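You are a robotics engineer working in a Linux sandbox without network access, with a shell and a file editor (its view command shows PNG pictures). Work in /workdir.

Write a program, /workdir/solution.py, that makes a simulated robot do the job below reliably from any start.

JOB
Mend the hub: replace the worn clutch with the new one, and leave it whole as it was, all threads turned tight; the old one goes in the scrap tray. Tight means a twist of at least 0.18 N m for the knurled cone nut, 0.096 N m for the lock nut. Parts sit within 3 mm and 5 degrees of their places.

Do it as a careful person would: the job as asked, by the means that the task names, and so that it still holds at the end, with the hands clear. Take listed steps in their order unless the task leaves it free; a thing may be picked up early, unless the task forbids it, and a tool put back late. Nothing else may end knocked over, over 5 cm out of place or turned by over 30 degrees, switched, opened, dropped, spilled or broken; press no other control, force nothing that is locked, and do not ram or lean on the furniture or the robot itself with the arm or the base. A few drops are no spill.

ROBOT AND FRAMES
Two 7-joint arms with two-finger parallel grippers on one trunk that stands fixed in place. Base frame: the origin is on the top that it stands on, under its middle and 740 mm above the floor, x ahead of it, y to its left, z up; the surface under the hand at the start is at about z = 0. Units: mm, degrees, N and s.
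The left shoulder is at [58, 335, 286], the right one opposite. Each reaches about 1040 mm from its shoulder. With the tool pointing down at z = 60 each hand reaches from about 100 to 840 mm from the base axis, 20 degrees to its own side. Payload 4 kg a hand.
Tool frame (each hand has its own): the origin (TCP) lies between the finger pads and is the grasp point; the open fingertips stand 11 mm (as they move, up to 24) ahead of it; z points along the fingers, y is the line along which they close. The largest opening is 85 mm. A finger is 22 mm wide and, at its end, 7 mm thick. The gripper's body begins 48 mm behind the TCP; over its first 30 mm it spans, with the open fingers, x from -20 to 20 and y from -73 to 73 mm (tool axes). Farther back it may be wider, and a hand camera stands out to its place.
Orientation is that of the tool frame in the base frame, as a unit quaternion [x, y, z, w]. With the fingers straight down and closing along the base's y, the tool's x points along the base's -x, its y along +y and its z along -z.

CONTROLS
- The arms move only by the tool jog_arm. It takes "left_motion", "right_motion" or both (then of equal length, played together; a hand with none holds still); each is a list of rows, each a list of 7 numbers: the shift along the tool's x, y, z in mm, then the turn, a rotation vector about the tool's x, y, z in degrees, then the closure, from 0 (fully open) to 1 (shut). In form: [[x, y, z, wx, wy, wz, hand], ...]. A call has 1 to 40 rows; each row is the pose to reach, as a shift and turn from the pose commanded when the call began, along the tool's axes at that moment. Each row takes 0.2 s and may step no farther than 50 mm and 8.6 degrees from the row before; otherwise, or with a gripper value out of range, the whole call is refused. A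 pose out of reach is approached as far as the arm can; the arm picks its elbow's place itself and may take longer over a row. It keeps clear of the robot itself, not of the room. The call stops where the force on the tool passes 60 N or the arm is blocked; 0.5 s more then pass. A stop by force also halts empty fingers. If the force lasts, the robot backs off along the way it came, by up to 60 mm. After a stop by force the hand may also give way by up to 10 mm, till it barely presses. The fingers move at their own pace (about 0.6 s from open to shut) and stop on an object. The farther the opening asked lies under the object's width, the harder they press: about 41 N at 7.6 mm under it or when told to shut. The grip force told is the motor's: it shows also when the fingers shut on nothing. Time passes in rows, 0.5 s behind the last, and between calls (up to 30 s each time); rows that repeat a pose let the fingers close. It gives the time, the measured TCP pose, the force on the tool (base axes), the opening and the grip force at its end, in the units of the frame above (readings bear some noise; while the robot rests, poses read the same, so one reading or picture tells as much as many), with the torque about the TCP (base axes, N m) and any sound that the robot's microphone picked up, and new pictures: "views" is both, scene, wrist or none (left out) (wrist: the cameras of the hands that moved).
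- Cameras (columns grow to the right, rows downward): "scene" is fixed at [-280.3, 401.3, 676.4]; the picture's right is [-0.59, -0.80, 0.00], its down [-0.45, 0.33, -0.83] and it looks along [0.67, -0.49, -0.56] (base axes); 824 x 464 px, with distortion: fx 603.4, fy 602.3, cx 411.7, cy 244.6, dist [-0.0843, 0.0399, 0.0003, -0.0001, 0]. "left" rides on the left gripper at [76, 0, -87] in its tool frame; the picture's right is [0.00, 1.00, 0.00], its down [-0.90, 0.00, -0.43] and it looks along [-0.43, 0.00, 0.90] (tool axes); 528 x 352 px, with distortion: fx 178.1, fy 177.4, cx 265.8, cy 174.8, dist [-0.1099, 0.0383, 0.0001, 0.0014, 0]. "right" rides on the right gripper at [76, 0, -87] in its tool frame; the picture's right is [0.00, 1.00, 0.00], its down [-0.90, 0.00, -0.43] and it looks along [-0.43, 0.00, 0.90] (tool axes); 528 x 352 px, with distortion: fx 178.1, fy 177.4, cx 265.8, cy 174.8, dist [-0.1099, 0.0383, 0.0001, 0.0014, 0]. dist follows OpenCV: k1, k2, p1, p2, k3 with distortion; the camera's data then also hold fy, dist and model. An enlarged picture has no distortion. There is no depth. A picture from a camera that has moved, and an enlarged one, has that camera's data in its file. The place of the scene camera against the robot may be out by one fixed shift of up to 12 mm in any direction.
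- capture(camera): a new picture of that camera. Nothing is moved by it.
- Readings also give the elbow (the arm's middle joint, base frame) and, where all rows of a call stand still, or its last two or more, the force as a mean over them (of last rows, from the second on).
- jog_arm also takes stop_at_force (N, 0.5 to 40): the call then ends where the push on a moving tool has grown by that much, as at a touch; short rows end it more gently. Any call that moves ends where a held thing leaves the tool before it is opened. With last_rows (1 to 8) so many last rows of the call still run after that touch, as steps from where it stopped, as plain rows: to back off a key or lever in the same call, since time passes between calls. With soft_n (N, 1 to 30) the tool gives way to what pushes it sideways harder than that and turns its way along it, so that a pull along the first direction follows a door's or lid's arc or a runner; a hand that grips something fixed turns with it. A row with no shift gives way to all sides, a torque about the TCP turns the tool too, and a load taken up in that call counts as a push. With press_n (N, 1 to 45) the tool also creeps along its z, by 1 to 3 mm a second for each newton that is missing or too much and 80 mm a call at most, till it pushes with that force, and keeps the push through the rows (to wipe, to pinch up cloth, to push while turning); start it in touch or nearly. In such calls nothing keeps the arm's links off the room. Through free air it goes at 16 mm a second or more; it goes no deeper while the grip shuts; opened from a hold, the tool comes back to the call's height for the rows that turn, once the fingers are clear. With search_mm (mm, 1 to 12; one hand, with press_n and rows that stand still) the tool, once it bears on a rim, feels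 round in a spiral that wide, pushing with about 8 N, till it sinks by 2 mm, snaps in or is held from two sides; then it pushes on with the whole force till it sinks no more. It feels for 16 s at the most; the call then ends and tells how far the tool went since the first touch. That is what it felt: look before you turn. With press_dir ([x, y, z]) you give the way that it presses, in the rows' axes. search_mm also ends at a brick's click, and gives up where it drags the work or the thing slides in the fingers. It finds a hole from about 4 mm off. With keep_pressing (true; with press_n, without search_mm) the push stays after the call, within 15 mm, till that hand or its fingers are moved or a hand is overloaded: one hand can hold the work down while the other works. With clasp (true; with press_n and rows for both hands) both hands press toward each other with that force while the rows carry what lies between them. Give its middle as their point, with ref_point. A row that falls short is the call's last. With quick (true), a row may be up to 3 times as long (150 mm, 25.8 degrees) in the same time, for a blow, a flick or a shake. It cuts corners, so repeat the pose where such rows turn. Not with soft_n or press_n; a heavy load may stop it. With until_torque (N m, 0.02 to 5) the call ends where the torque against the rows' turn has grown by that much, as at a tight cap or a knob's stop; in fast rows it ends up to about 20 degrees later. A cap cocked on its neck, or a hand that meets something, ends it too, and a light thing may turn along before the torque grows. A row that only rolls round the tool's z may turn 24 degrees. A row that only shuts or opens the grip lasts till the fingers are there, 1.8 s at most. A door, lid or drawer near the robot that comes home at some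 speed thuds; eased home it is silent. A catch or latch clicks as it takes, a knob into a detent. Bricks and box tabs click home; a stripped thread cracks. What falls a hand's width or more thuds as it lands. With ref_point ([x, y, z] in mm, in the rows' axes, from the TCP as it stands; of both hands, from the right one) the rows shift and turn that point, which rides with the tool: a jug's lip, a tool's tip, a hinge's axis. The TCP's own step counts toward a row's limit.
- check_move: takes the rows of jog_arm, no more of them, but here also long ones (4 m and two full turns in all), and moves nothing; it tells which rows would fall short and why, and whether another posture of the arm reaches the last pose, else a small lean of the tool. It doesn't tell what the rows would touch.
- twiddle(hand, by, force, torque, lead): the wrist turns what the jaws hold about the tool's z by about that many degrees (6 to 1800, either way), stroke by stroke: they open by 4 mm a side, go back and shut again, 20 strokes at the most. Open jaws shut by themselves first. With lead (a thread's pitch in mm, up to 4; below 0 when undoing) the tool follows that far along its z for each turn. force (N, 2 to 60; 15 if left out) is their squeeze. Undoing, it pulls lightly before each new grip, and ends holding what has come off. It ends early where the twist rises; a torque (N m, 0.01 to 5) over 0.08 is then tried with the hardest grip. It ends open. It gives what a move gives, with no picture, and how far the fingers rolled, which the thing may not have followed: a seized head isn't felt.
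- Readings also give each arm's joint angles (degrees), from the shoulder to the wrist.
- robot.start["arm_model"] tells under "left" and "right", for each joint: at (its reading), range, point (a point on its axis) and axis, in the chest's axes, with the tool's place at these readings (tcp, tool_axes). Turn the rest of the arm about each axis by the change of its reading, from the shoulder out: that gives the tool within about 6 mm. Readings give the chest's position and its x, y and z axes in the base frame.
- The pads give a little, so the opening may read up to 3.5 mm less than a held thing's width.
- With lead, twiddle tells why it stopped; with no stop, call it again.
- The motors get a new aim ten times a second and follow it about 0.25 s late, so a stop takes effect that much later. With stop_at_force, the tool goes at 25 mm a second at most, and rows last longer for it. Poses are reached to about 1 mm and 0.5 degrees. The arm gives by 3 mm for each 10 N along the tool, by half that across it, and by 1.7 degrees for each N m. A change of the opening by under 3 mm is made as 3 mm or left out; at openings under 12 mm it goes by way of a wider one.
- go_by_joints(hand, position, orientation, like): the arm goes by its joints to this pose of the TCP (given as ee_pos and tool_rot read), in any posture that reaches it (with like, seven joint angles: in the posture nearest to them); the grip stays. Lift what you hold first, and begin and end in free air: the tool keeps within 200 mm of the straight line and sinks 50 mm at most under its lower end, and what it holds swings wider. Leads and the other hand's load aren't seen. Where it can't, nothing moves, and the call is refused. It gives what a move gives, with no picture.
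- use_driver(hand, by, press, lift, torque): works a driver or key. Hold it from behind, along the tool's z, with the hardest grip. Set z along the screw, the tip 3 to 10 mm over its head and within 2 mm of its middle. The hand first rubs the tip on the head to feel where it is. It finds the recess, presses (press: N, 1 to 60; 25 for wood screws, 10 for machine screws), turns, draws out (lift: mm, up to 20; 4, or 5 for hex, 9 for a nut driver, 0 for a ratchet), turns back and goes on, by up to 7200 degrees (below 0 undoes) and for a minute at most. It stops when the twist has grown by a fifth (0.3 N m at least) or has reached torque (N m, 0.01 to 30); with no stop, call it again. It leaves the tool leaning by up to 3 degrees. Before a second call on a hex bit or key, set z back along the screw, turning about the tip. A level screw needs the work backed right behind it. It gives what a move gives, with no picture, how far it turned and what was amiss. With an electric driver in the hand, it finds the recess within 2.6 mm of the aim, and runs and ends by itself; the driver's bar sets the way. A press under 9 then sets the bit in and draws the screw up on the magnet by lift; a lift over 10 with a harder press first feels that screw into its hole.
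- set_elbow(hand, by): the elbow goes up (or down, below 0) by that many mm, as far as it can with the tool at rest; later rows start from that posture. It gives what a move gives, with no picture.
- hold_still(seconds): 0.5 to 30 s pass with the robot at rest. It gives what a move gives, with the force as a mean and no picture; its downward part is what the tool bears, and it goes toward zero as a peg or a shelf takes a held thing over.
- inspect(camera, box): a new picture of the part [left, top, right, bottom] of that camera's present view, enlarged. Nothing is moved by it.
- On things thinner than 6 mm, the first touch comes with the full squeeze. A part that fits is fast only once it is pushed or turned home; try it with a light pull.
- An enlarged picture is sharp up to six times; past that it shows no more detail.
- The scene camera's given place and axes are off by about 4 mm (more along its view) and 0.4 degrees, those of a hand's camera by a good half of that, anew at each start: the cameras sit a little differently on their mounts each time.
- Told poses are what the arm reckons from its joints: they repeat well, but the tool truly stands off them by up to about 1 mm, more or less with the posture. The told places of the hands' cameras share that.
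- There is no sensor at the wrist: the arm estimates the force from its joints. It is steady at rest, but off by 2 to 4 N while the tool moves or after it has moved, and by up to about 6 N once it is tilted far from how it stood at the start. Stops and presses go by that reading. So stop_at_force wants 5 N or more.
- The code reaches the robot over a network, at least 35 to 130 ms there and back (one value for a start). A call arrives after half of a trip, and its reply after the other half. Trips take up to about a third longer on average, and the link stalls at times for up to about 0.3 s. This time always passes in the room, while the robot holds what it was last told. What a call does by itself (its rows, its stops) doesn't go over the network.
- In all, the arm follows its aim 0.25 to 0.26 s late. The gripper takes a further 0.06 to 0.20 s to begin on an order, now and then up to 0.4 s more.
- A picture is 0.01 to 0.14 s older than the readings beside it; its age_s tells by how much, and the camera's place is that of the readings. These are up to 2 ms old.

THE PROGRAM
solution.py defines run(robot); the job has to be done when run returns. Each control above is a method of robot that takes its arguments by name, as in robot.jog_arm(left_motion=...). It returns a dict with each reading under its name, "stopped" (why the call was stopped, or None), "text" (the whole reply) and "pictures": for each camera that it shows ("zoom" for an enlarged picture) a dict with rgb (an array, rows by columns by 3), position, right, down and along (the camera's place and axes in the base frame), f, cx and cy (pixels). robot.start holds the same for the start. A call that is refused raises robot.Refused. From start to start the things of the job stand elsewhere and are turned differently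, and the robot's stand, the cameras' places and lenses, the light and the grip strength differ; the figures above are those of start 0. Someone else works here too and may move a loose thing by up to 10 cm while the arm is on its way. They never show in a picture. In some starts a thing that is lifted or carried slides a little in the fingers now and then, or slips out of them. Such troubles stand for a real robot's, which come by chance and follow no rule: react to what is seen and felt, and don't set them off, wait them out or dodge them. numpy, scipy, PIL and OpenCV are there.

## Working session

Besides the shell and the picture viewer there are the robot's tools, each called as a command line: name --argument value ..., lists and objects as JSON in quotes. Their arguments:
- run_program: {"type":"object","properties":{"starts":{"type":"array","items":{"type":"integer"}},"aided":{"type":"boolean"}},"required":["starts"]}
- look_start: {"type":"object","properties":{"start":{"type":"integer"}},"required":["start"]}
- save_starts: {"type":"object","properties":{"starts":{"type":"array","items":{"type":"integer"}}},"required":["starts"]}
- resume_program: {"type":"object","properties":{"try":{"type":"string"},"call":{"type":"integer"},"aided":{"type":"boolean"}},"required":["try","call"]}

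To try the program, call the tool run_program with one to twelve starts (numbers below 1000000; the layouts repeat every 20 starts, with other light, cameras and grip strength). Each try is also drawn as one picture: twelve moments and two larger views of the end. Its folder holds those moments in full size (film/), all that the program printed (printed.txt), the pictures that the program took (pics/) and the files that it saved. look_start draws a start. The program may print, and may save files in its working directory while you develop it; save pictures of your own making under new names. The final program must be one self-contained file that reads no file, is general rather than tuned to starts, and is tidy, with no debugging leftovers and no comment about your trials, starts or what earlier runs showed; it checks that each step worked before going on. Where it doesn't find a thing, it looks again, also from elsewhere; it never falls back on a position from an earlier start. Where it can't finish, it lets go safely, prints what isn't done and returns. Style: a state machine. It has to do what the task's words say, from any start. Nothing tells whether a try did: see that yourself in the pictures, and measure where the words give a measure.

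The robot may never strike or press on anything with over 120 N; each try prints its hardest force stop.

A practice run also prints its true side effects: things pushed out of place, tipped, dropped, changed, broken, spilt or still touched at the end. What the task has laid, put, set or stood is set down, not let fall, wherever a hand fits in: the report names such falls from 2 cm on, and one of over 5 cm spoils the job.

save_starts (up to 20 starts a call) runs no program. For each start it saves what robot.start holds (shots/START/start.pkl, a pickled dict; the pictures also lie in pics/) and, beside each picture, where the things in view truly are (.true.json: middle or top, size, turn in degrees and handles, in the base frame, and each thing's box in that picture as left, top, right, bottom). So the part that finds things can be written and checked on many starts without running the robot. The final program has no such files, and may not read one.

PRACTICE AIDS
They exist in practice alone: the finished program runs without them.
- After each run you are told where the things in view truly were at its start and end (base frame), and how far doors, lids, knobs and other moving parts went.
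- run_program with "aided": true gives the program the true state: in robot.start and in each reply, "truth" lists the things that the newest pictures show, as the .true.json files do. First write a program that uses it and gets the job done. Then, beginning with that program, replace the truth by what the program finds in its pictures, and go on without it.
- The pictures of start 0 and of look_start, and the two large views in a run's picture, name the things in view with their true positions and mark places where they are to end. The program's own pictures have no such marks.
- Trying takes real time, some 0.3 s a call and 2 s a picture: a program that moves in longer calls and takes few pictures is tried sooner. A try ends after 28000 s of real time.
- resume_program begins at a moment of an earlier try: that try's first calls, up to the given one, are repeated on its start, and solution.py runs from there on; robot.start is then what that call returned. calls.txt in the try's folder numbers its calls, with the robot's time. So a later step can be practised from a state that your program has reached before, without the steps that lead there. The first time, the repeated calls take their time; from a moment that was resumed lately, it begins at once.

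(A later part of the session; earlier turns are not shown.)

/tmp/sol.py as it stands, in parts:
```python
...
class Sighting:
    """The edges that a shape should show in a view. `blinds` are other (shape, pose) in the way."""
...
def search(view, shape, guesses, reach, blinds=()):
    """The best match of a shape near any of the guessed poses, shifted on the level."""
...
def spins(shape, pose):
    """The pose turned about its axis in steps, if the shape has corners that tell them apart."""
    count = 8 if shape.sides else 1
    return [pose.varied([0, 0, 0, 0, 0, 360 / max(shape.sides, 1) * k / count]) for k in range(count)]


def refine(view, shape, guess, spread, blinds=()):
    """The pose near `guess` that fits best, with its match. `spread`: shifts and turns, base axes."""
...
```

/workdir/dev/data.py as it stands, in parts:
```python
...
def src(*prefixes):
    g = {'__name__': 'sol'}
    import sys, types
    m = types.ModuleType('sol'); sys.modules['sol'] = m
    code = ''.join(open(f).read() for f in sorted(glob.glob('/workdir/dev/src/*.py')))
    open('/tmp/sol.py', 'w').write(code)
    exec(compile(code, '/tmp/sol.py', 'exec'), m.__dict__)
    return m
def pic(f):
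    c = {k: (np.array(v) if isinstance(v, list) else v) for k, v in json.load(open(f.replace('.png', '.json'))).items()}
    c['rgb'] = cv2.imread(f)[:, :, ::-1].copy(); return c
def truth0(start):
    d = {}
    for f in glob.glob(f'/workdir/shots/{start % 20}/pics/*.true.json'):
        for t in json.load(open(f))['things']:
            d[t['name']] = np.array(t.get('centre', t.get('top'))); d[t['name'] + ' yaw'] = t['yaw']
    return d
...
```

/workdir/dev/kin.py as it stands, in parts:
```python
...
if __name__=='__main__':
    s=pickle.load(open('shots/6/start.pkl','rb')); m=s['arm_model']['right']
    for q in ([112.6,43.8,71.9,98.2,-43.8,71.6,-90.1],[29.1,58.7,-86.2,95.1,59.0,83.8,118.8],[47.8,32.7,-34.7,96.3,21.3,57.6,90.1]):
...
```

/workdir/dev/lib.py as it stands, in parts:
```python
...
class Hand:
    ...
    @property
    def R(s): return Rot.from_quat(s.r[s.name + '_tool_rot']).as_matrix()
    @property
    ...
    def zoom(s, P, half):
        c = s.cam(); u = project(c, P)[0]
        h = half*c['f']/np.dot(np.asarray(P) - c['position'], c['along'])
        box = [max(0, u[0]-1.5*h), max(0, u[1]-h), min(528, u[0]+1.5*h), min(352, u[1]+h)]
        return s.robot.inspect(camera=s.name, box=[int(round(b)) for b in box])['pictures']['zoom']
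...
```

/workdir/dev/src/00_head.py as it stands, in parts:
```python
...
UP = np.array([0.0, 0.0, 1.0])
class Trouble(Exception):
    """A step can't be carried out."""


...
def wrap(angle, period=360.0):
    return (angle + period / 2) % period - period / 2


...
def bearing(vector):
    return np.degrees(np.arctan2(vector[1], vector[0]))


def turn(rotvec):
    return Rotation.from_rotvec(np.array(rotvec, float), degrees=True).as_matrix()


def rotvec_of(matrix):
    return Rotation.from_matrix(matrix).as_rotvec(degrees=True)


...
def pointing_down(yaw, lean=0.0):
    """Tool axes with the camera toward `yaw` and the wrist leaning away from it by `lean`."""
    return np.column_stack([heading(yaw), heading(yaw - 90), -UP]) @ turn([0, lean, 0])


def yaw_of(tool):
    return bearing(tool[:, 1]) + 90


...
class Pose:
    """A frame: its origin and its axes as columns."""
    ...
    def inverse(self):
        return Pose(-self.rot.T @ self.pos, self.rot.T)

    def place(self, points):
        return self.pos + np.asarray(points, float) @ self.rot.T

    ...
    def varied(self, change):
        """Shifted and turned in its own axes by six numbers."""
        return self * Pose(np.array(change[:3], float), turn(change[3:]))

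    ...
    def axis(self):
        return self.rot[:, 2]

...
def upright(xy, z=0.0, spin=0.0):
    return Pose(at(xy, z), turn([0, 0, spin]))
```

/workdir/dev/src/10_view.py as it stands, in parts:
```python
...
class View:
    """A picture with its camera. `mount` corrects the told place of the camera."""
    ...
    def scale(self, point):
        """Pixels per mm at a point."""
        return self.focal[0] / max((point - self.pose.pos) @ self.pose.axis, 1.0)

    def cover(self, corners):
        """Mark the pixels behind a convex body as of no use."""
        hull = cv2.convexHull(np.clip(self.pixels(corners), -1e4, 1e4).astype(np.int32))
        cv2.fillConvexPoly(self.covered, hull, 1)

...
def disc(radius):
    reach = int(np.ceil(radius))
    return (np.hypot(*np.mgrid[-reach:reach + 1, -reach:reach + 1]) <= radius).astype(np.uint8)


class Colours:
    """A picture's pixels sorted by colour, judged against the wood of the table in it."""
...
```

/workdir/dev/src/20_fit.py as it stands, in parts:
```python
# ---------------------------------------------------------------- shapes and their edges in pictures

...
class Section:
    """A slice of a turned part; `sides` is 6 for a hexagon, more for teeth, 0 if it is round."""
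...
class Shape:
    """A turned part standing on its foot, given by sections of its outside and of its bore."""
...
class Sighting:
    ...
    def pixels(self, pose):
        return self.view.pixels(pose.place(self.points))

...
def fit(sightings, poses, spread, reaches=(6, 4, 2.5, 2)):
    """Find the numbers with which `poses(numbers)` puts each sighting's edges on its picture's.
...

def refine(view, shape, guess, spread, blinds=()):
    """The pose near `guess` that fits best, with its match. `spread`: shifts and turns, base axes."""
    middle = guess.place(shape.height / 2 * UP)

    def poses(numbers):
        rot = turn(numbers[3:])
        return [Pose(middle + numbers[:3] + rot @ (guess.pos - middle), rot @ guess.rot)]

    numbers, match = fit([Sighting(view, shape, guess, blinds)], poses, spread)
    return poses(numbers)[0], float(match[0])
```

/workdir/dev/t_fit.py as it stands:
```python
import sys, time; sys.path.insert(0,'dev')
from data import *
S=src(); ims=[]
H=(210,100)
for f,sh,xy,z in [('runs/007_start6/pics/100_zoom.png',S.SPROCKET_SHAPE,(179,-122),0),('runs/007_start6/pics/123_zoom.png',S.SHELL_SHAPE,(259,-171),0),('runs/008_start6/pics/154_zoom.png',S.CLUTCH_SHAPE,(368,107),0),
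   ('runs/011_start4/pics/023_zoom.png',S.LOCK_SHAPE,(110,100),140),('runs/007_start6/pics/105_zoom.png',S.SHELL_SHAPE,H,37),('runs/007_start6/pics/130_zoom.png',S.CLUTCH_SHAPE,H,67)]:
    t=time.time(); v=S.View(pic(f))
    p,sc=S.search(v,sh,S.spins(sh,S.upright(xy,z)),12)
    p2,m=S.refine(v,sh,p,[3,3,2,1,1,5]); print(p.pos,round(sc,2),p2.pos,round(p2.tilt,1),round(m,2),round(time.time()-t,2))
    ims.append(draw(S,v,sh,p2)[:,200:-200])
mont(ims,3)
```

View /workdir/pics/a.png

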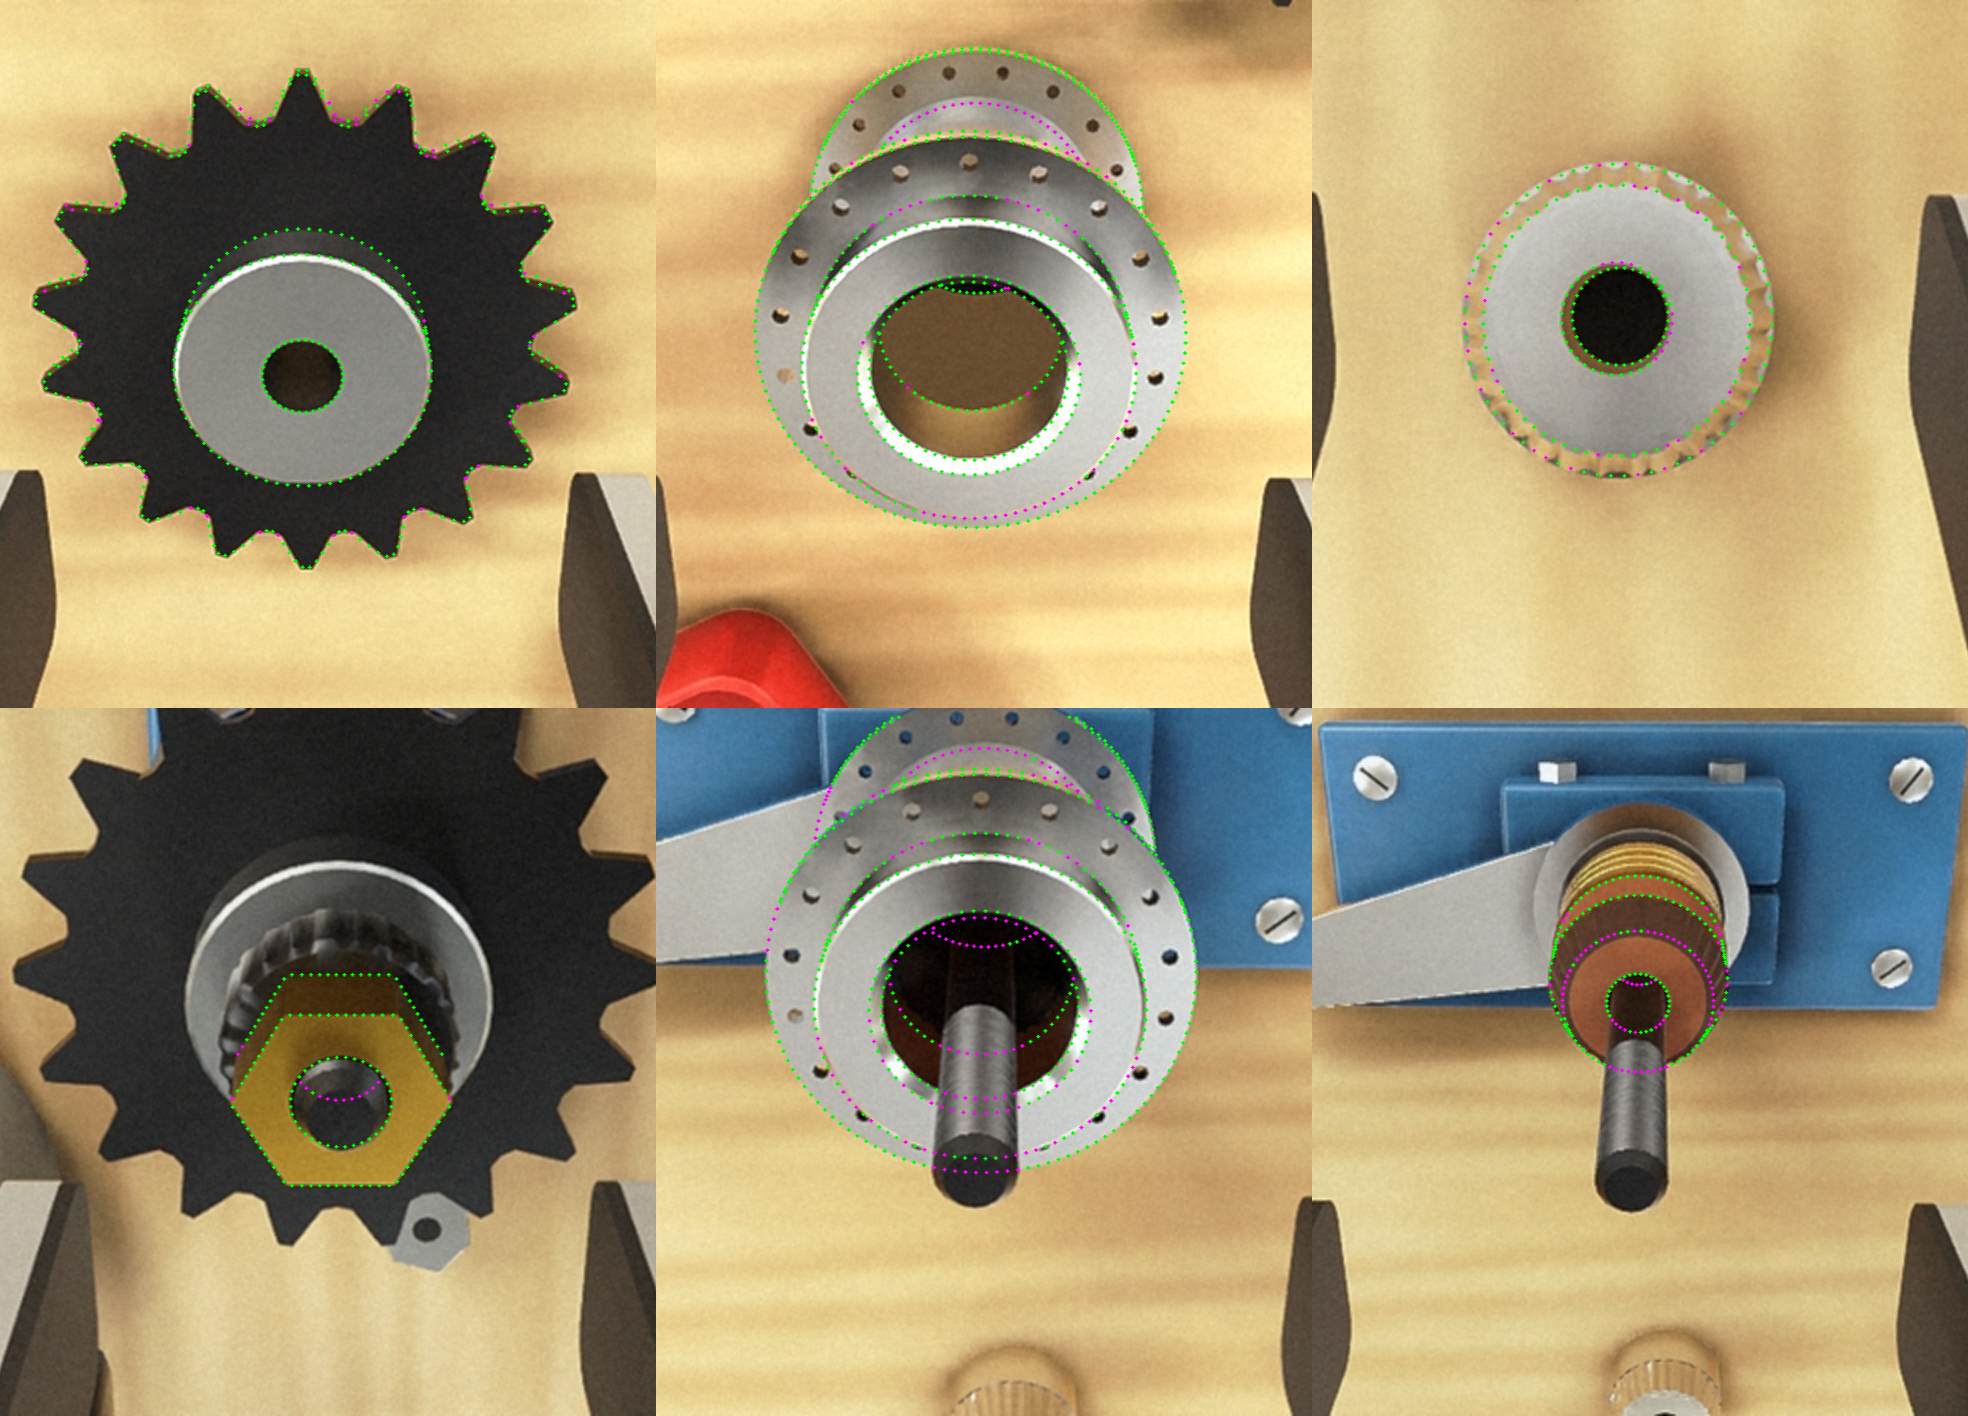

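```bash
cd /workdir; cat > dev/t_cal.py <<'E'
import sys, time; sys.path.insert(0,'dev')
from data import *
S=src(); ims=[]
for st in (4,7,13,15,17,19,12,5):
    H=truth0(st)['lock nut'][:2]
    vs=[S.View(pic(f)) for f in sorted(glob.glob(f'runs/011_start{st}/pics/*zoom.png'))]
    G=[];out=[]
    for v in vs:
        bl=[(S.AXLE_SHAPE,S.upright(H))]
        l,sc=S.search(v,S.LOCK_SHAPE,S.spins(S.LOCK_SHAPE,S.upright(H,140)),10,bl)
        l,m=S.refine(v,S.LOCK_SHAPE,l,[3,3,.1,.1,.1,5],[(S.AXLE_SHAPE,S.upright(l.pos))])
        bl=[(S.LOCK_SHAPE,l),(S.CONE_SHAPE,S.upright(l.pos,128)),(S.AXLE_SHAPE,S.upright(l.pos))]
        s,sc2=S.search(v,S.SPROCKET_SHAPE,S.spins(S.SPROCKET_SHAPE,S.upright(l.pos,96)),3,bl)
        s,m2=S.refine(v,S.SPROCKET_SHAPE,s,[3,3,2,.1,.1,5],bl)
        G+=[(S.Sighting(v,S.LOCK_SHAPE,l,bl[2:]),l),(S.Sighting(v,S.SPROCKET_SHAPE,s,bl),s)]
        out.append(f'{l.pos[:2]-H} {m:.2f} {s.pos-[*H,96]} {m2:.2f}')
    print(st,' | '.join(out))
    # joint: camera-frame part positions vs told camera
    A=[];b=[]
    for sg,p in G:
        R=sg.view.told.rot; loc=sg.view.told.inverse().place(p.pos); z=140 if p.pos[2]>120 else 96
        K=np.array([[0,loc[2],-loc[1]],[-loc[2],0,loc[0]],[loc[1],-loc[0],0]])*np.pi/180
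        A.append(np.hstack([R,R@K,-np.eye(3)[:,:2]])); b.append(np.array([*H,z])-p.pos)
    A=np.vstack(A+[np.diag(0.3/np.array([2,2,3,.25,.25,.25,50,50]))]); b=np.concatenate(b+[np.zeros(8)])
    x=np.linalg.lstsq(A,b,rcond=None)[0]; print('    mount',x[:6],'hub',x[6:],'res',(A@x-b)[:18])
E
python3 dev/t_cal.py
```

```text
4 [1.68 0.17] 0.87 [ 1.71 -0.35 -1.05] 0.61 | [ 1.04 -0.94] 0.91 [ 0.3  -0.86 -1.18] 0.57 | [0.65 0.91] 0.86 [ 1.39  1.   -1.05] 0.63
    mount [-0.79  0.98 -0.56  0.29 -0.04  0.  ] hub [0.83 0.04] res [-0.04  0.17  0.57 -0.03 -0.12 -0.48  0.26 -0.09  0.54 -0.25  0.02 -0.64 -0.23 -0.02  0.52  0.28  0.04 -0.53]
7 [ 0.82 -1.44] 0.74 [ 0.76 -1.03  1.11] 0.64 | [-0.93 -1.11] 0.76 [-0.37 -1.27  1.28] 0.57 | [1.26 0.04] 0.80 [0.85 0.07 1.09] 0.60
    mount [-0.53 -1.53  0.18 -0.18 -0.03 -0.  ] hub [ 0.19 -0.52] res [ 0.02 -0.05 -0.58 -0.06  0.23  0.52 -0.25  0.01 -0.56  0.17 -0.13  0.71  0.2  -0.04 -0.58 -0.08 -0.02  0.5 ]
13 [-0.53 -2.52] 0.73 [-0.52 -3.8  -2.6 ] 0.64 | [-2.95  1.87] 0.77 [-3.99  2.03 -2.18] 0.59 | [ 2.8  -0.67] 0.70 [ 4.38 -0.58 -2.85] 0.62
    mount [ 0.95 -0.71 -2.71  0.64  0.05  0.  ] hub [0.23 0.57] res [ 0.33  0.24  1.31  0.38 -0.53 -1.29  0.15  0.2   1.25 -0.37  0.31 -0.93 -0.77 -0.17  1.25  0.29 -0.05 -1.61]
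15 [-1.05 -2.16] 0.71 [-1.11 -1.78  1.01] 0.60 | [-1.54 -0.46] 0.80 [-1.1  -0.49  1.21] 0.54 | [ 0.41 -1.92] 0.74 [ 0.12 -2.03  0.75] 0.62
    mount [ 0.52 -1.36  0.11 -0.15  0.06  0.02] hub [-0.48 -1.21] res [ 0.11 -0.12 -0.49  0.09  0.16  0.51 -0.24  0.08 -0.49  0.1   0.    0.71  0.06 -0.03 -0.48 -0.12 -0.1   0.26]
17 [0.74 1.02] 0.80 [0.79 1.19 0.21] 0.60 | [ 1.29 -1.33] 0.87 [ 1.46 -1.43  0.23] 0.57 | [-1.85 -0.1 ] 0.83 [-1.82 -0.1  -0.09] 0.63
    mount [-0.64  1.2   0.76 -0.09 -0.03  0.  ] hub [-0.14 -0.68] res [ 0.16  0.07 -0.06  0.19  0.17  0.14 -0.2   0.06 -0.05 -0.09 -0.02  0.18 -0.09 -0.14 -0.05  0.02 -0.16 -0.15]
19 [-1.28 -0.81] 0.71 [-1.41  0.    1.53] 0.56 | [-1.93  0.97] 0.70 [-0.99  1.    1.91] 0.58 | [ 0.77 -0.62] 0.67 [-0.2  -0.88  1.83] 0.61
    mount [ 0.57 -2.24  0.46 -0.38  0.09  0.03] hub [-0.56  0.21] res [ 0.09 -0.1  -0.88  0.02  0.44  0.64 -0.45 -0.04 -0.87  0.2  -0.07  1.02  0.41 -0.02 -0.85 -0.27 -0.21  0.97]
12 [ 0.46 -3.45] 0.66 [ 0.48 -2.67  1.68] 0.57 | [-4.38 -0.75] 0.67 [-3.65 -0.77  1.7 ] 0.56 | [3.6  0.78] 0.56 [2.73 0.47 1.87] 0.59
    mount [-0.77 -4.29 -0.68 -0.27  0.01  0.02] hub [-0.37  0.08] res [ 0.09 -0.   -0.88  0.12  0.58  0.8  -0.49 -0.08 -0.85  0.05 -0.11  0.84  0.45 -0.04 -0.87 -0.22 -0.34  1.  ]
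5 [0.07 0.5 ] 0.68 [0.06 1.23 1.43] 0.60 | [-0.51  0.63] 0.68 [0.44 0.57 1.74] 0.55 | [-0.03  0.61] 0.69 [-0.61  0.51  1.29] 0.62
    mount [-0.12 -1.18  0.74 -0.34  0.02  0.01] hub [-0.11  0.61] res [ 0.13 -0.17 -0.76  0.14  0.3   0.66 -0.45  0.07 -0.72  0.24 -0.    1.    0.13 -0.06 -0.72 -0.19 -0.14  0.56]
```

```bash
cd /workdir
python3 - <<'E'
s=open('dev/src/00_head.py').read()
s=s.replace('''    """A step can't be carried out."""
''','''    """A step went wrong; the job may still go on."""
''')
open('dev/src/00_head.py','w').write(s)
s=open('dev/src/20_fit.py').read()
a=s.index('def refine(')
s=s[:a]+'''def refine(view, shape, guess, spread, blinds=(), axes=np.eye(3)):
    """The pose near `guess` that fits best, and its match. `spread`: three shifts, three turns."""
    middle = guess.place(shape.height / 2 * UP)

    def poses(numbers):
        rot = turn(axes @ numbers[3:])
        return [Pose(middle + axes @ numbers[:3] + rot @ (guess.pos - middle), rot @ guess.rot)]

    numbers, match = fit([Sighting(view, shape, guess, blinds)], poses, spread)
    return poses(numbers)[0], float(match[0])


'''
open('dev/src/20_fit.py','w').write(s)
E
cat > dev/src/25_parts.py <<'E'
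# ---------------------------------------------------------------- the hub's parts

@dataclass(frozen=True)
class Grip:
    """How a standing part is held: `point` of the tool lies on its axis, `height` over its foot."""
    height: float
    lean: float = 0.0
    point: tuple = (0.0, 0.0, 0.0)

    def tool(self, foot, yaw):
        rot = pointing_down(yaw, self.lean)
        return Pose(foot + self.height * UP - rot @ self.point, rot)


@dataclass(frozen=True, eq=False)
class Part:
    """`seat` is the height of its foot in the hub, `width` what the fingers read on it."""
    name: str
    shape: Shape
    seat: float
    width: float
    grip: Grip


AXLE_TOP = 154.0
THREAD_TURNS = 6
PITCH = 1.0
AXLE = Shape([Section(0, AXLE_TOP - 1.5, 4.5), Section(AXLE_TOP - 1.5, AXLE_TOP, 4.5, taper=-1)])
SLEEVE = Shape([Section(0, 22, 17)], [Section(0, 22, 6)])
SLEEVE_SEAT = 45.0

# The axle is too long for the hand to reach a clutch from straight above, so the hand leans.
CLUTCH_GRIP = Grip(10, lean=35, point=(-4.5, 0, 19))
CLUTCH_TOP_GRIP = Grip(27)

LOCK_NUT = Part("lock nut", Shape([Section(0, 10, 9.5, sides=6)], [Section(0, 10, 5.0)]), 140, 18.9, Grip(25.8))
CONE_NUT = Part("cone nut", Shape([Section(0, 1.3, 9.25), Section(1.3, 12, 12.6)], [Section(0, 12, 5.0)]),
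                128, 24.8, Grip(25.8))
SPROCKET = Part("sprocket", Shape([Section(0, 15, 12.75), Section(15, 18.5, 21),
                                   Section(18.5, 21.5, 38.6, sides=18), Section(21.5, 31.6, 17.5)],
                                  [Section(0, 32, 5.5)]), 96, 34.9, Grip(46.5))
SHELL = Part("shell", Shape([Section(0, 6, 22.5), Section(6, 9, 30.5), Section(9, 61, 21.5),
                             Section(61, 64, 30.5), Section(64, 73.6, 22.5)],
                            [Section(0, 58, 18.5), Section(58, 72.5, 13.5), Section(72.5, 74, 13.5, taper=1)]),
             37, 44.9, Grip(87.5))
NEW_CLUTCH = Part("new clutch", Shape([Section(0, 13, 16.3), Section(13, 24, 16.3, taper=-0.28)],
                                      [Section(0, 24, 5.5)]), 67, 31.6, CLUTCH_GRIP)
WORN_CLUTCH = Part("worn clutch", Shape([Section(0, 13, 16.3), Section(13, 24, 16.3, taper=-0.38)],
                                        [Section(0, 24, 5.5)]), 67, 31.6, CLUTCH_GRIP)
NUTS = (CONE_NUT, LOCK_NUT)
MENDED = (NEW_CLUTCH, SHELL, SPROCKET, CONE_NUT, LOCK_NUT)

TRAY_SIZE, TRAY_RIM, TRAY_FLOOR = (110, 130), 28.0, 4.0


E
cat > dev/src/30_table.py <<'E'
# ---------------------------------------------------------------- the table

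class Table:
    """What stands on the table, carved out of pictures: space seen against bare wood is empty."""
    CELL = 10.0
    XS, YS, ZS = np.arange(-200, 800, CELL), np.arange(-600, 550, CELL), np.arange(0, 290, CELL)
    GROUND = np.stack(np.meshgrid(XS, YS, [0.0], indexing="ij"), -1)[:, :, 0]

    def __init__(self):
        self.space = np.stack(np.meshgrid(self.XS, self.YS, self.ZS, indexing="ij"), -1)
        self.empty = np.zeros(self.space.shape[:3], bool)
        self.ceiling = np.full(self.GROUND.shape[:2], np.inf)
        self.views = []
        self.heights = self.room = None

    def add(self, view):
        colours = Colours(view)
        self.views.append((view, colours))
        labels, _ = ndimage.label(cv2.morphologyEx(colours.wood.astype(np.uint8), cv2.MORPH_OPEN, disc(2)))
        large = np.bincount(labels.ravel()) > 400
        large[0] = False
        self.empty |= view.read(large[labels], self.space) > 0.9
        self.rebuild()

    def cap(self, cells, height):
        """Take these cells as no higher than this: what stands there is known by itself."""
        self.ceiling[cells] = height
        self.rebuild()

    def rebuild(self):
        heights = np.minimum(np.cumprod(~self.empty, axis=2).sum(axis=2) * self.CELL, self.ceiling)
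        x, y = self.GROUND[..., 0], np.abs(self.GROUND[..., 1])
        mast = np.select([(x <= 20) & (y <= 20), (x <= 70) & (y <= 30), np.hypot(x, y) <= 50], [500, 115, 85])
        self.heights = np.maximum(heights, mast)
        solid = np.arange(0, 600, self.CELL) < self.heights[..., None]
        self.room = ndimage.distance_transform_edt(~solid) * self.CELL - self.CELL / 2

    def within(self, xy, radius):
        return np.hypot(self.GROUND[..., 0] - xy[0], self.GROUND[..., 1] - xy[1]) <= radius

    def evidence(self, colour, height):
        """Per cell, the share of the views that show this colour at that height over it."""
        points = self.GROUND + height * UP
        votes = sum(view.read(getattr(colours, colour) & (view.covered == 0), points)
                    for view, colours in self.views)
        return votes / np.maximum(sum(view.read(view.covered == 0, points) for view, _ in self.views), 2.5)

    def peaks(self, scores, apart, least):
        """The places of the highest scores, best first."""
        scores = scores.copy()
        while scores.max() > least:
            place = self.GROUND[np.unravel_index(scores.argmax(), scores.shape)]
            scores[self.within(place, apart)] = least
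            yield place

    def clearance(self, points, posts):
        """How far points are from what stands here and from `posts`, each (place, radius, top)."""
        cells = (points - [self.XS[0], self.YS[0], 0]) / self.CELL
        room = ndimage.map_coordinates(self.room, np.moveaxis(cells, -1, 0), order=1, mode="nearest")
        for place, radius, top in posts:
            aside = np.linalg.norm(points[..., :2] - place[:2], axis=-1) - radius
            room = np.minimum(room, np.hypot(np.maximum(aside, 0), np.maximum(points[..., 2] - top, 0)))
        return room


E
cat > dev/src/40_arm.py <<'E'
# ---------------------------------------------------------------- an arm

FULL_OPENING = 85.0
ROLL_RANGE = 165.0
CAMERA = np.array([76.0, 0.0, -87.0])


def fingertip(width):
    """How far the fingertips stand ahead of the TCP; the fingers swing on 57 mm links."""
    return np.sqrt(57.15 ** 2 - (width / 2 - 5.5) ** 2) - 33.15


def closure(width):
    return float(np.clip(1 - width / FULL_OPENING, 0, 1))


def hand_balls(width):
    """Balls (x, y, z, radius) in the tool frame that fill the hand and the wrist."""
    half = width / 2
    fingers = [(x, side * y, z, radius) for side in (-1, 1) for x, y, z, radius in (
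        (-6, half + 4, fingertip(width) - 6, 6), (6, half + 4, fingertip(width) - 6, 6),
        (0, half + 6, -5, 13), (0, half + 12, -25, 18), (0, 0.5 * half + 28, -60, 26))]
    wrist = [(0, 0, z, 46) for z in range(-100, -330, -45)]
    return np.array(fingers + wrist + [(*CAMERA, 28), (45, 0, -120, 35), (45, 0, -175, 35)], float)


class Arm:
    """One arm. `aim` is the pose last commanded, from which the rows of a call count."""

    def __init__(self, robot, side):
        self.robot, self.side = robot, side
        self.reading = robot.start
        self.shoulder = np.add(robot.start["chest position"], robot.start["arm_model"][side]["point"][1])
        self.shoulder[:2] = robot.start["arm_model"][side]["point"][0][:2]
        self.aim = self.pose
        self.opening = self.width
        self.roll = self.roll_of(self.aim, near=140)
        self.lens = dict(robot.start["pictures"][side])
        self.told_mount = self.aim.inverse() * View(self.lens).told
        self.mount = None

    def read(self, name):
        return self.reading[f"{self.side}_{name}"]

    @property
    def pose(self):
        return Pose(np.array(self.read("ee_pos"), float), Rotation.from_quat(self.read("tool_rot")).as_matrix())

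    @property
    def width(self):
        return self.read("width")

    def azimuth(self, place):
        return bearing(place - self.shoulder)

    def roll_of(self, pose, near=0.0):
        """How far the tool is turned from its camera facing away from the shoulder."""
        return near + wrap(yaw_of(pose.rot) - self.azimuth(pose.pos) - near)

    def reaches(self, pose):
        wrist = pose.place([0, 0, -310])
        return 262 < np.linalg.norm(wrist - self.shoulder) < 705 and abs(self.roll_of(pose)) <= ROLL_RANGE

    # -- moving

    def jog(self, rows, **options):
        """Play rows of (shift, turn, opening); tells whether the last pose was reached."""
        motion = [[*map(float, shift), *map(float, spin), closure(width)] for shift, spin, width in rows]
        goal = self.aim.varied(motion[-1][:6])
        self.reading = self.robot.jog_arm(**{self.side + "_motion": motion}, **options)
        self.opening = rows[-1][2]
        miss = goal.inverse() * self.pose
        arrived = (not self.reading["stopped"] and np.linalg.norm(miss.pos) < 5
                   and np.linalg.norm(rotvec_of(miss.rot)) < 3)
        self.aim = goal if arrived else self.pose
        self.roll = self.roll_of(self.aim, near=self.roll - motion[-1][5] * arrived * self.aim.axis[2] ** 2)
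        return arrived

    def rows_to(self, poses):
        back = self.aim.inverse()
        return [(step.pos, rotvec_of(step.rot), self.opening) for step in (back * pose for pose in poses)]

    def way(self, start, goal, stride):
        """Poses from `start` to `goal`; the tool turns the way that its wrist has room for."""
        first = self.azimuth(start.pos) + self.roll_of(start, near=self.roll)
        swing = self.azimuth(goal.pos) + self.roll_of(goal) - first
        if abs(wrap(swing)) < 10:
            swing = wrap(swing)
        rest = rotvec_of((turn(swing * UP) @ start.rot).T @ goal.rot)
        count = int(max(np.linalg.norm(goal.pos - start.pos) / stride, (abs(swing) + np.linalg.norm(rest)) / 8.2)) + 1
        return [Pose(start.pos + share * (goal.pos - start.pos), turn(share * swing * UP) @ start.rot @ turn(share * rest))
                for share in np.arange(1, count + 1) / count]

    def move(self, goal, stride=40.0, **options):
        """Go straight to `goal`; tells whether it got there."""
        poses = self.way(self.aim, goal, stride)
        chunk = 40 if np.allclose(self.aim.rot, goal.rot, atol=0.2) and len(poses) <= 40 and False else 18
        return all(self.jog(self.rows_to(poses[k:k + chunk]), **options) for k in range(0, len(poses), chunk))

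    def go(self, goal, stride=40.0):
        if not self.move(goal, stride):
            raise Trouble(f"the {self.side} arm stopped short: {self.reading['stopped'] or 'no room'}")

    def rest(self):
        """Let the arm come to rest, and count on from where it is."""
        self.reading = self.robot.hold_still(seconds=0.5)
        self.aim = self.pose

    def settle(self, goal):
        """Go exactly to a pose close by."""
        self.rest()
        self.go(goal, stride=15)

    def feel(self, goal, force):
        """Go to `goal` slowly, but stop at a touch; tells whether it got there."""
        return self.move(goal, stride=5, stop_at_force=force)

    def spin(self, angle):
        """Turn about the tool's z; clockwise from above is positive."""
        count = int(abs(angle) / 23.9) + 1
        if not self.jog([((0, 0, 0), (0, 0, angle * (k + 1) / count), self.opening) for k in range(count)]):
            raise Trouble("the wrist can't turn")

    def fingers(self, opening):
        self.jog([((0, 0, 0), (0, 0, 0), opening)])

    def can_go(self, goal):
        step = self.aim.inverse() * goal
        row = [*map(float, step.pos), *map(float, rotvec_of(step.rot)), closure(self.opening)]
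        reply = self.robot.check_move(**{self.side + "_motion": [row]})
        return "short" not in reply["text"].replace("No row falls short", "") or True

    # -- seeing

    def view(self, picture):
        """A picture of this hand's camera, with the fingers marked."""
        view = View(picture, self.mount)
        tool = view.told * self.told_mount.inverse()
        half, tip = self.width / 2, fingertip(self.width)
        for side in (-1, 1):
            for xs, ys, zs in (((-12, 12), (half - 0.3, half + 9), (tip - 39, tip + 0.5)),
                               ((-16, 16), (half + 3, half + 26), (-45, tip - 22))):
                view.cover(tool.place([(x, side * y, z) for x in xs for y in ys for z in zs]))
        view.cover(tool.place([(x, y, z) for x in (-22, 22) for y in (-75, 75) for z in (-70, -42)]))
        return view

    def camera(self):
        """This hand's camera as it stands now, without a new picture."""
        told = self.pose * self.told_mount
        right, down, along = told.rot.T
        return self.view({**self.lens, "position": told.pos, "right": right, "down": down, "along": along})

    def capture(self):
        self.rest()
        return self.view(self.robot.capture(camera=self.side)["pictures"][self.side])

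    def zoom(self, point, reach):
        """An enlarged picture of all within `reach` of a point."""
        camera = self.camera()
        half = np.minimum(np.array([1.5, 1.0]) * reach * camera.scale(point), camera.size / 2)
        middle = np.clip(camera.pixels(point), half, camera.size - half)
        box = [int(round(edge)) for edge in (*(middle - half), *(middle + half))]
        return self.view(self.robot.inspect(camera=self.side, box=box)["pictures"]["zoom"])


E
cat > dev/t_find.py <<'E'
import sys; sys.path.insert(0,'dev')
from data import *
S=src(); ims=[]
class R: pass
for st in (4,7,13,15,17,19,12,5):
    fs=sorted(glob.glob(f'runs/011_start{st}/pics/*.png')); T=S.Table(); r=R(); r.start=pickle.load(open(f'shots/{st}/start.pkl','rb'))
    A={s:S.Arm(r,s) for s in ('left','right')}
    for k in (0,1,2,5,6,7,8):
        side=fs[k].split('_')[-1][:-4]
        if side in A: v=A[side].view(pic(fs[k])); T.add(v)
    if st==4:
        im=v.rgb.copy(); im[v.covered>0]//=2; im[v.covered>0,0]+=100; cv2.imwrite('pics/b.png',cv2.resize(im[:,:,::-1],None,fx=2,fy=2))
    d=truth0(st)
    blk=S.ndimage.uniform_filter(T.evidence('black',117),6); blu=S.ndimage.uniform_filter(T.evidence('blue',10),13)
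    sc=blk*np.minimum(blu,0.08)/0.08*(T.heights<400)
    P=list(T.peaks(sc,60,0.05))[:3]; print(st,'hub',[(p[:2]-d['lock nut'][:2],round(float(sc[T.within(p,1)][0]),2)) for p in P])
    red=S.ndimage.uniform_filter(T.evidence('red',14),9); P=list(T.peaks(red,100,0.15))[:3]; print('   tray',[(p[:2]-d['scrap tray'][:2],round(float(red[T.within(p,1)][0]),2)) for p in P])
    nw=1-T.evidence('wood',22); sc=S.ndimage.uniform_filter(nw,2,origin=0)*0+S.ndimage.gaussian_filter(nw,0.7)-S.ndimage.median_filter(nw,7)
    ok=(S.ndimage.maximum_filter(T.heights,3)<=40)&(T.GROUND[...,0]>-60)&(T.GROUND[...,0]<620)&(abs(T.GROUND[...,1])<420)
    sc=sc*ok
    P=list(T.peaks(sc,40,0.1))[:5]; print('   clutch',[(p[:2]-d['clutch'][:2],round(float(sc[T.within(p,1)][0]),2)) for p in P])
E
python3 dev/t_find.py
```

```text
4 hub [(array([30.,  0.]), 0.66), (array([-30., -80.]), 0.22), (array([-30.,  10.]), 0.11)]
   tray [(array([17., -2.]), 1.0), (array([-83.,   8.]), 0.29)]
   clutch [(array([7., 0.]), 0.78), (array([ 327., -520.]), 0.65), (array([147.,  40.]), 0.62), (array([ 497., -520.]), 0.6), (array([ 287., -430.]), 0.47)]
7 hub [(array([0., 0.]), 0.61), (array([-50., -40.]), 0.2), (array([-60.,  20.]), 0.16)]
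   tray [(array([  0., -13.]), 1.0), (array([-10.,  87.]), 0.24)]
   clutch [(array([5., 0.]), 0.77), (array([ -65., -140.]), 0.59), (array([-35., -90.]), 0.53), (array([ -75., -270.]), 0.51), (array([-275., -580.]), 0.46)]
13 hub [(array([0., 0.]), 0.6), (array([-50., -40.]), 0.18), (array([   0., -150.]), 0.15)]
   tray [(array([ 5., 14.]), 0.96), (array([ -5., -86.]), 0.27)]
   clutch [(array([190., 234.]), 0.67), (array([0., 4.]), 0.63), (array([110., 254.]), 0.57), (array([ 170., -126.]), 0.52), (array([230.,  84.]), 0.43)]
15 hub [(array([10.,  0.]), 0.69), (array([20., 60.]), 0.2), (array([ 20., -60.]), 0.17)]
   tray [(array([-17., -16.]), 0.87), (array([83.,  4.]), 0.21)]
   clutch [(array([-5.,  3.]), 0.65), (array([-55.,  53.]), 0.43), (array([ 145., -187.]), 0.41), (array([-155.,  403.]), 0.41), (array([345., -37.]), 0.31)]
17 hub [(array([20.,  0.]), 0.72), (array([180.,  50.]), 0.27), (array([30., 60.]), 0.25)]
   tray [(array([10.,  4.]), 0.97), (array([-90.,  -6.]), 0.21)]
   clutch [(array([ 0., -1.]), 0.75), (array([ 140., -291.]), 0.54), (array([ 450., -341.]), 0.43), (array([-20., 319.]), 0.39), (array([ 90., 219.]), 0.38)]
19 hub [(array([10.,  0.]), 0.7), (array([200.,  60.]), 0.18), (array([ 30., -60.]), 0.15)]
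   tray [(array([-12.,  -6.]), 1.0), (array([88.,  4.]), 0.22)]
   clutch [(array([-5., -6.]), 0.76), (array([-85., 174.]), 0.53), (array([  15., -266.]), 0.48), (array([ 115., -386.]), 0.46), (array([-95.,  14.]), 0.46)]
12 hub [(array([10.,  0.]), 0.66), (array([20., 60.]), 0.24), (array([170., -80.]), 0.22)]
   tray [(array([8., 1.]), 0.95)]
   clutch [(array([1., 4.]), 0.7), (array([-189., -396.]), 0.46), (array([ 101., -446.]), 0.43), (array([  41., -336.]), 0.35), (array([-209.,  214.]), 0.35)]
5 hub [(array([10.,  0.]), 0.6), (array([170.,  10.]), 0.23), (array([20., 60.]), 0.21)]
   tray [(array([6., 4.]), 0.99), (array([-94.,  -6.]), 0.19)]
   clutch [(array([  91., -215.]), 0.71), (array([ 1., -5.]), 0.7), (array([ -9., 305.]), 0.45), (array([81., -5.]), 0.44), (array([131., -25.]), 0.43)]
```

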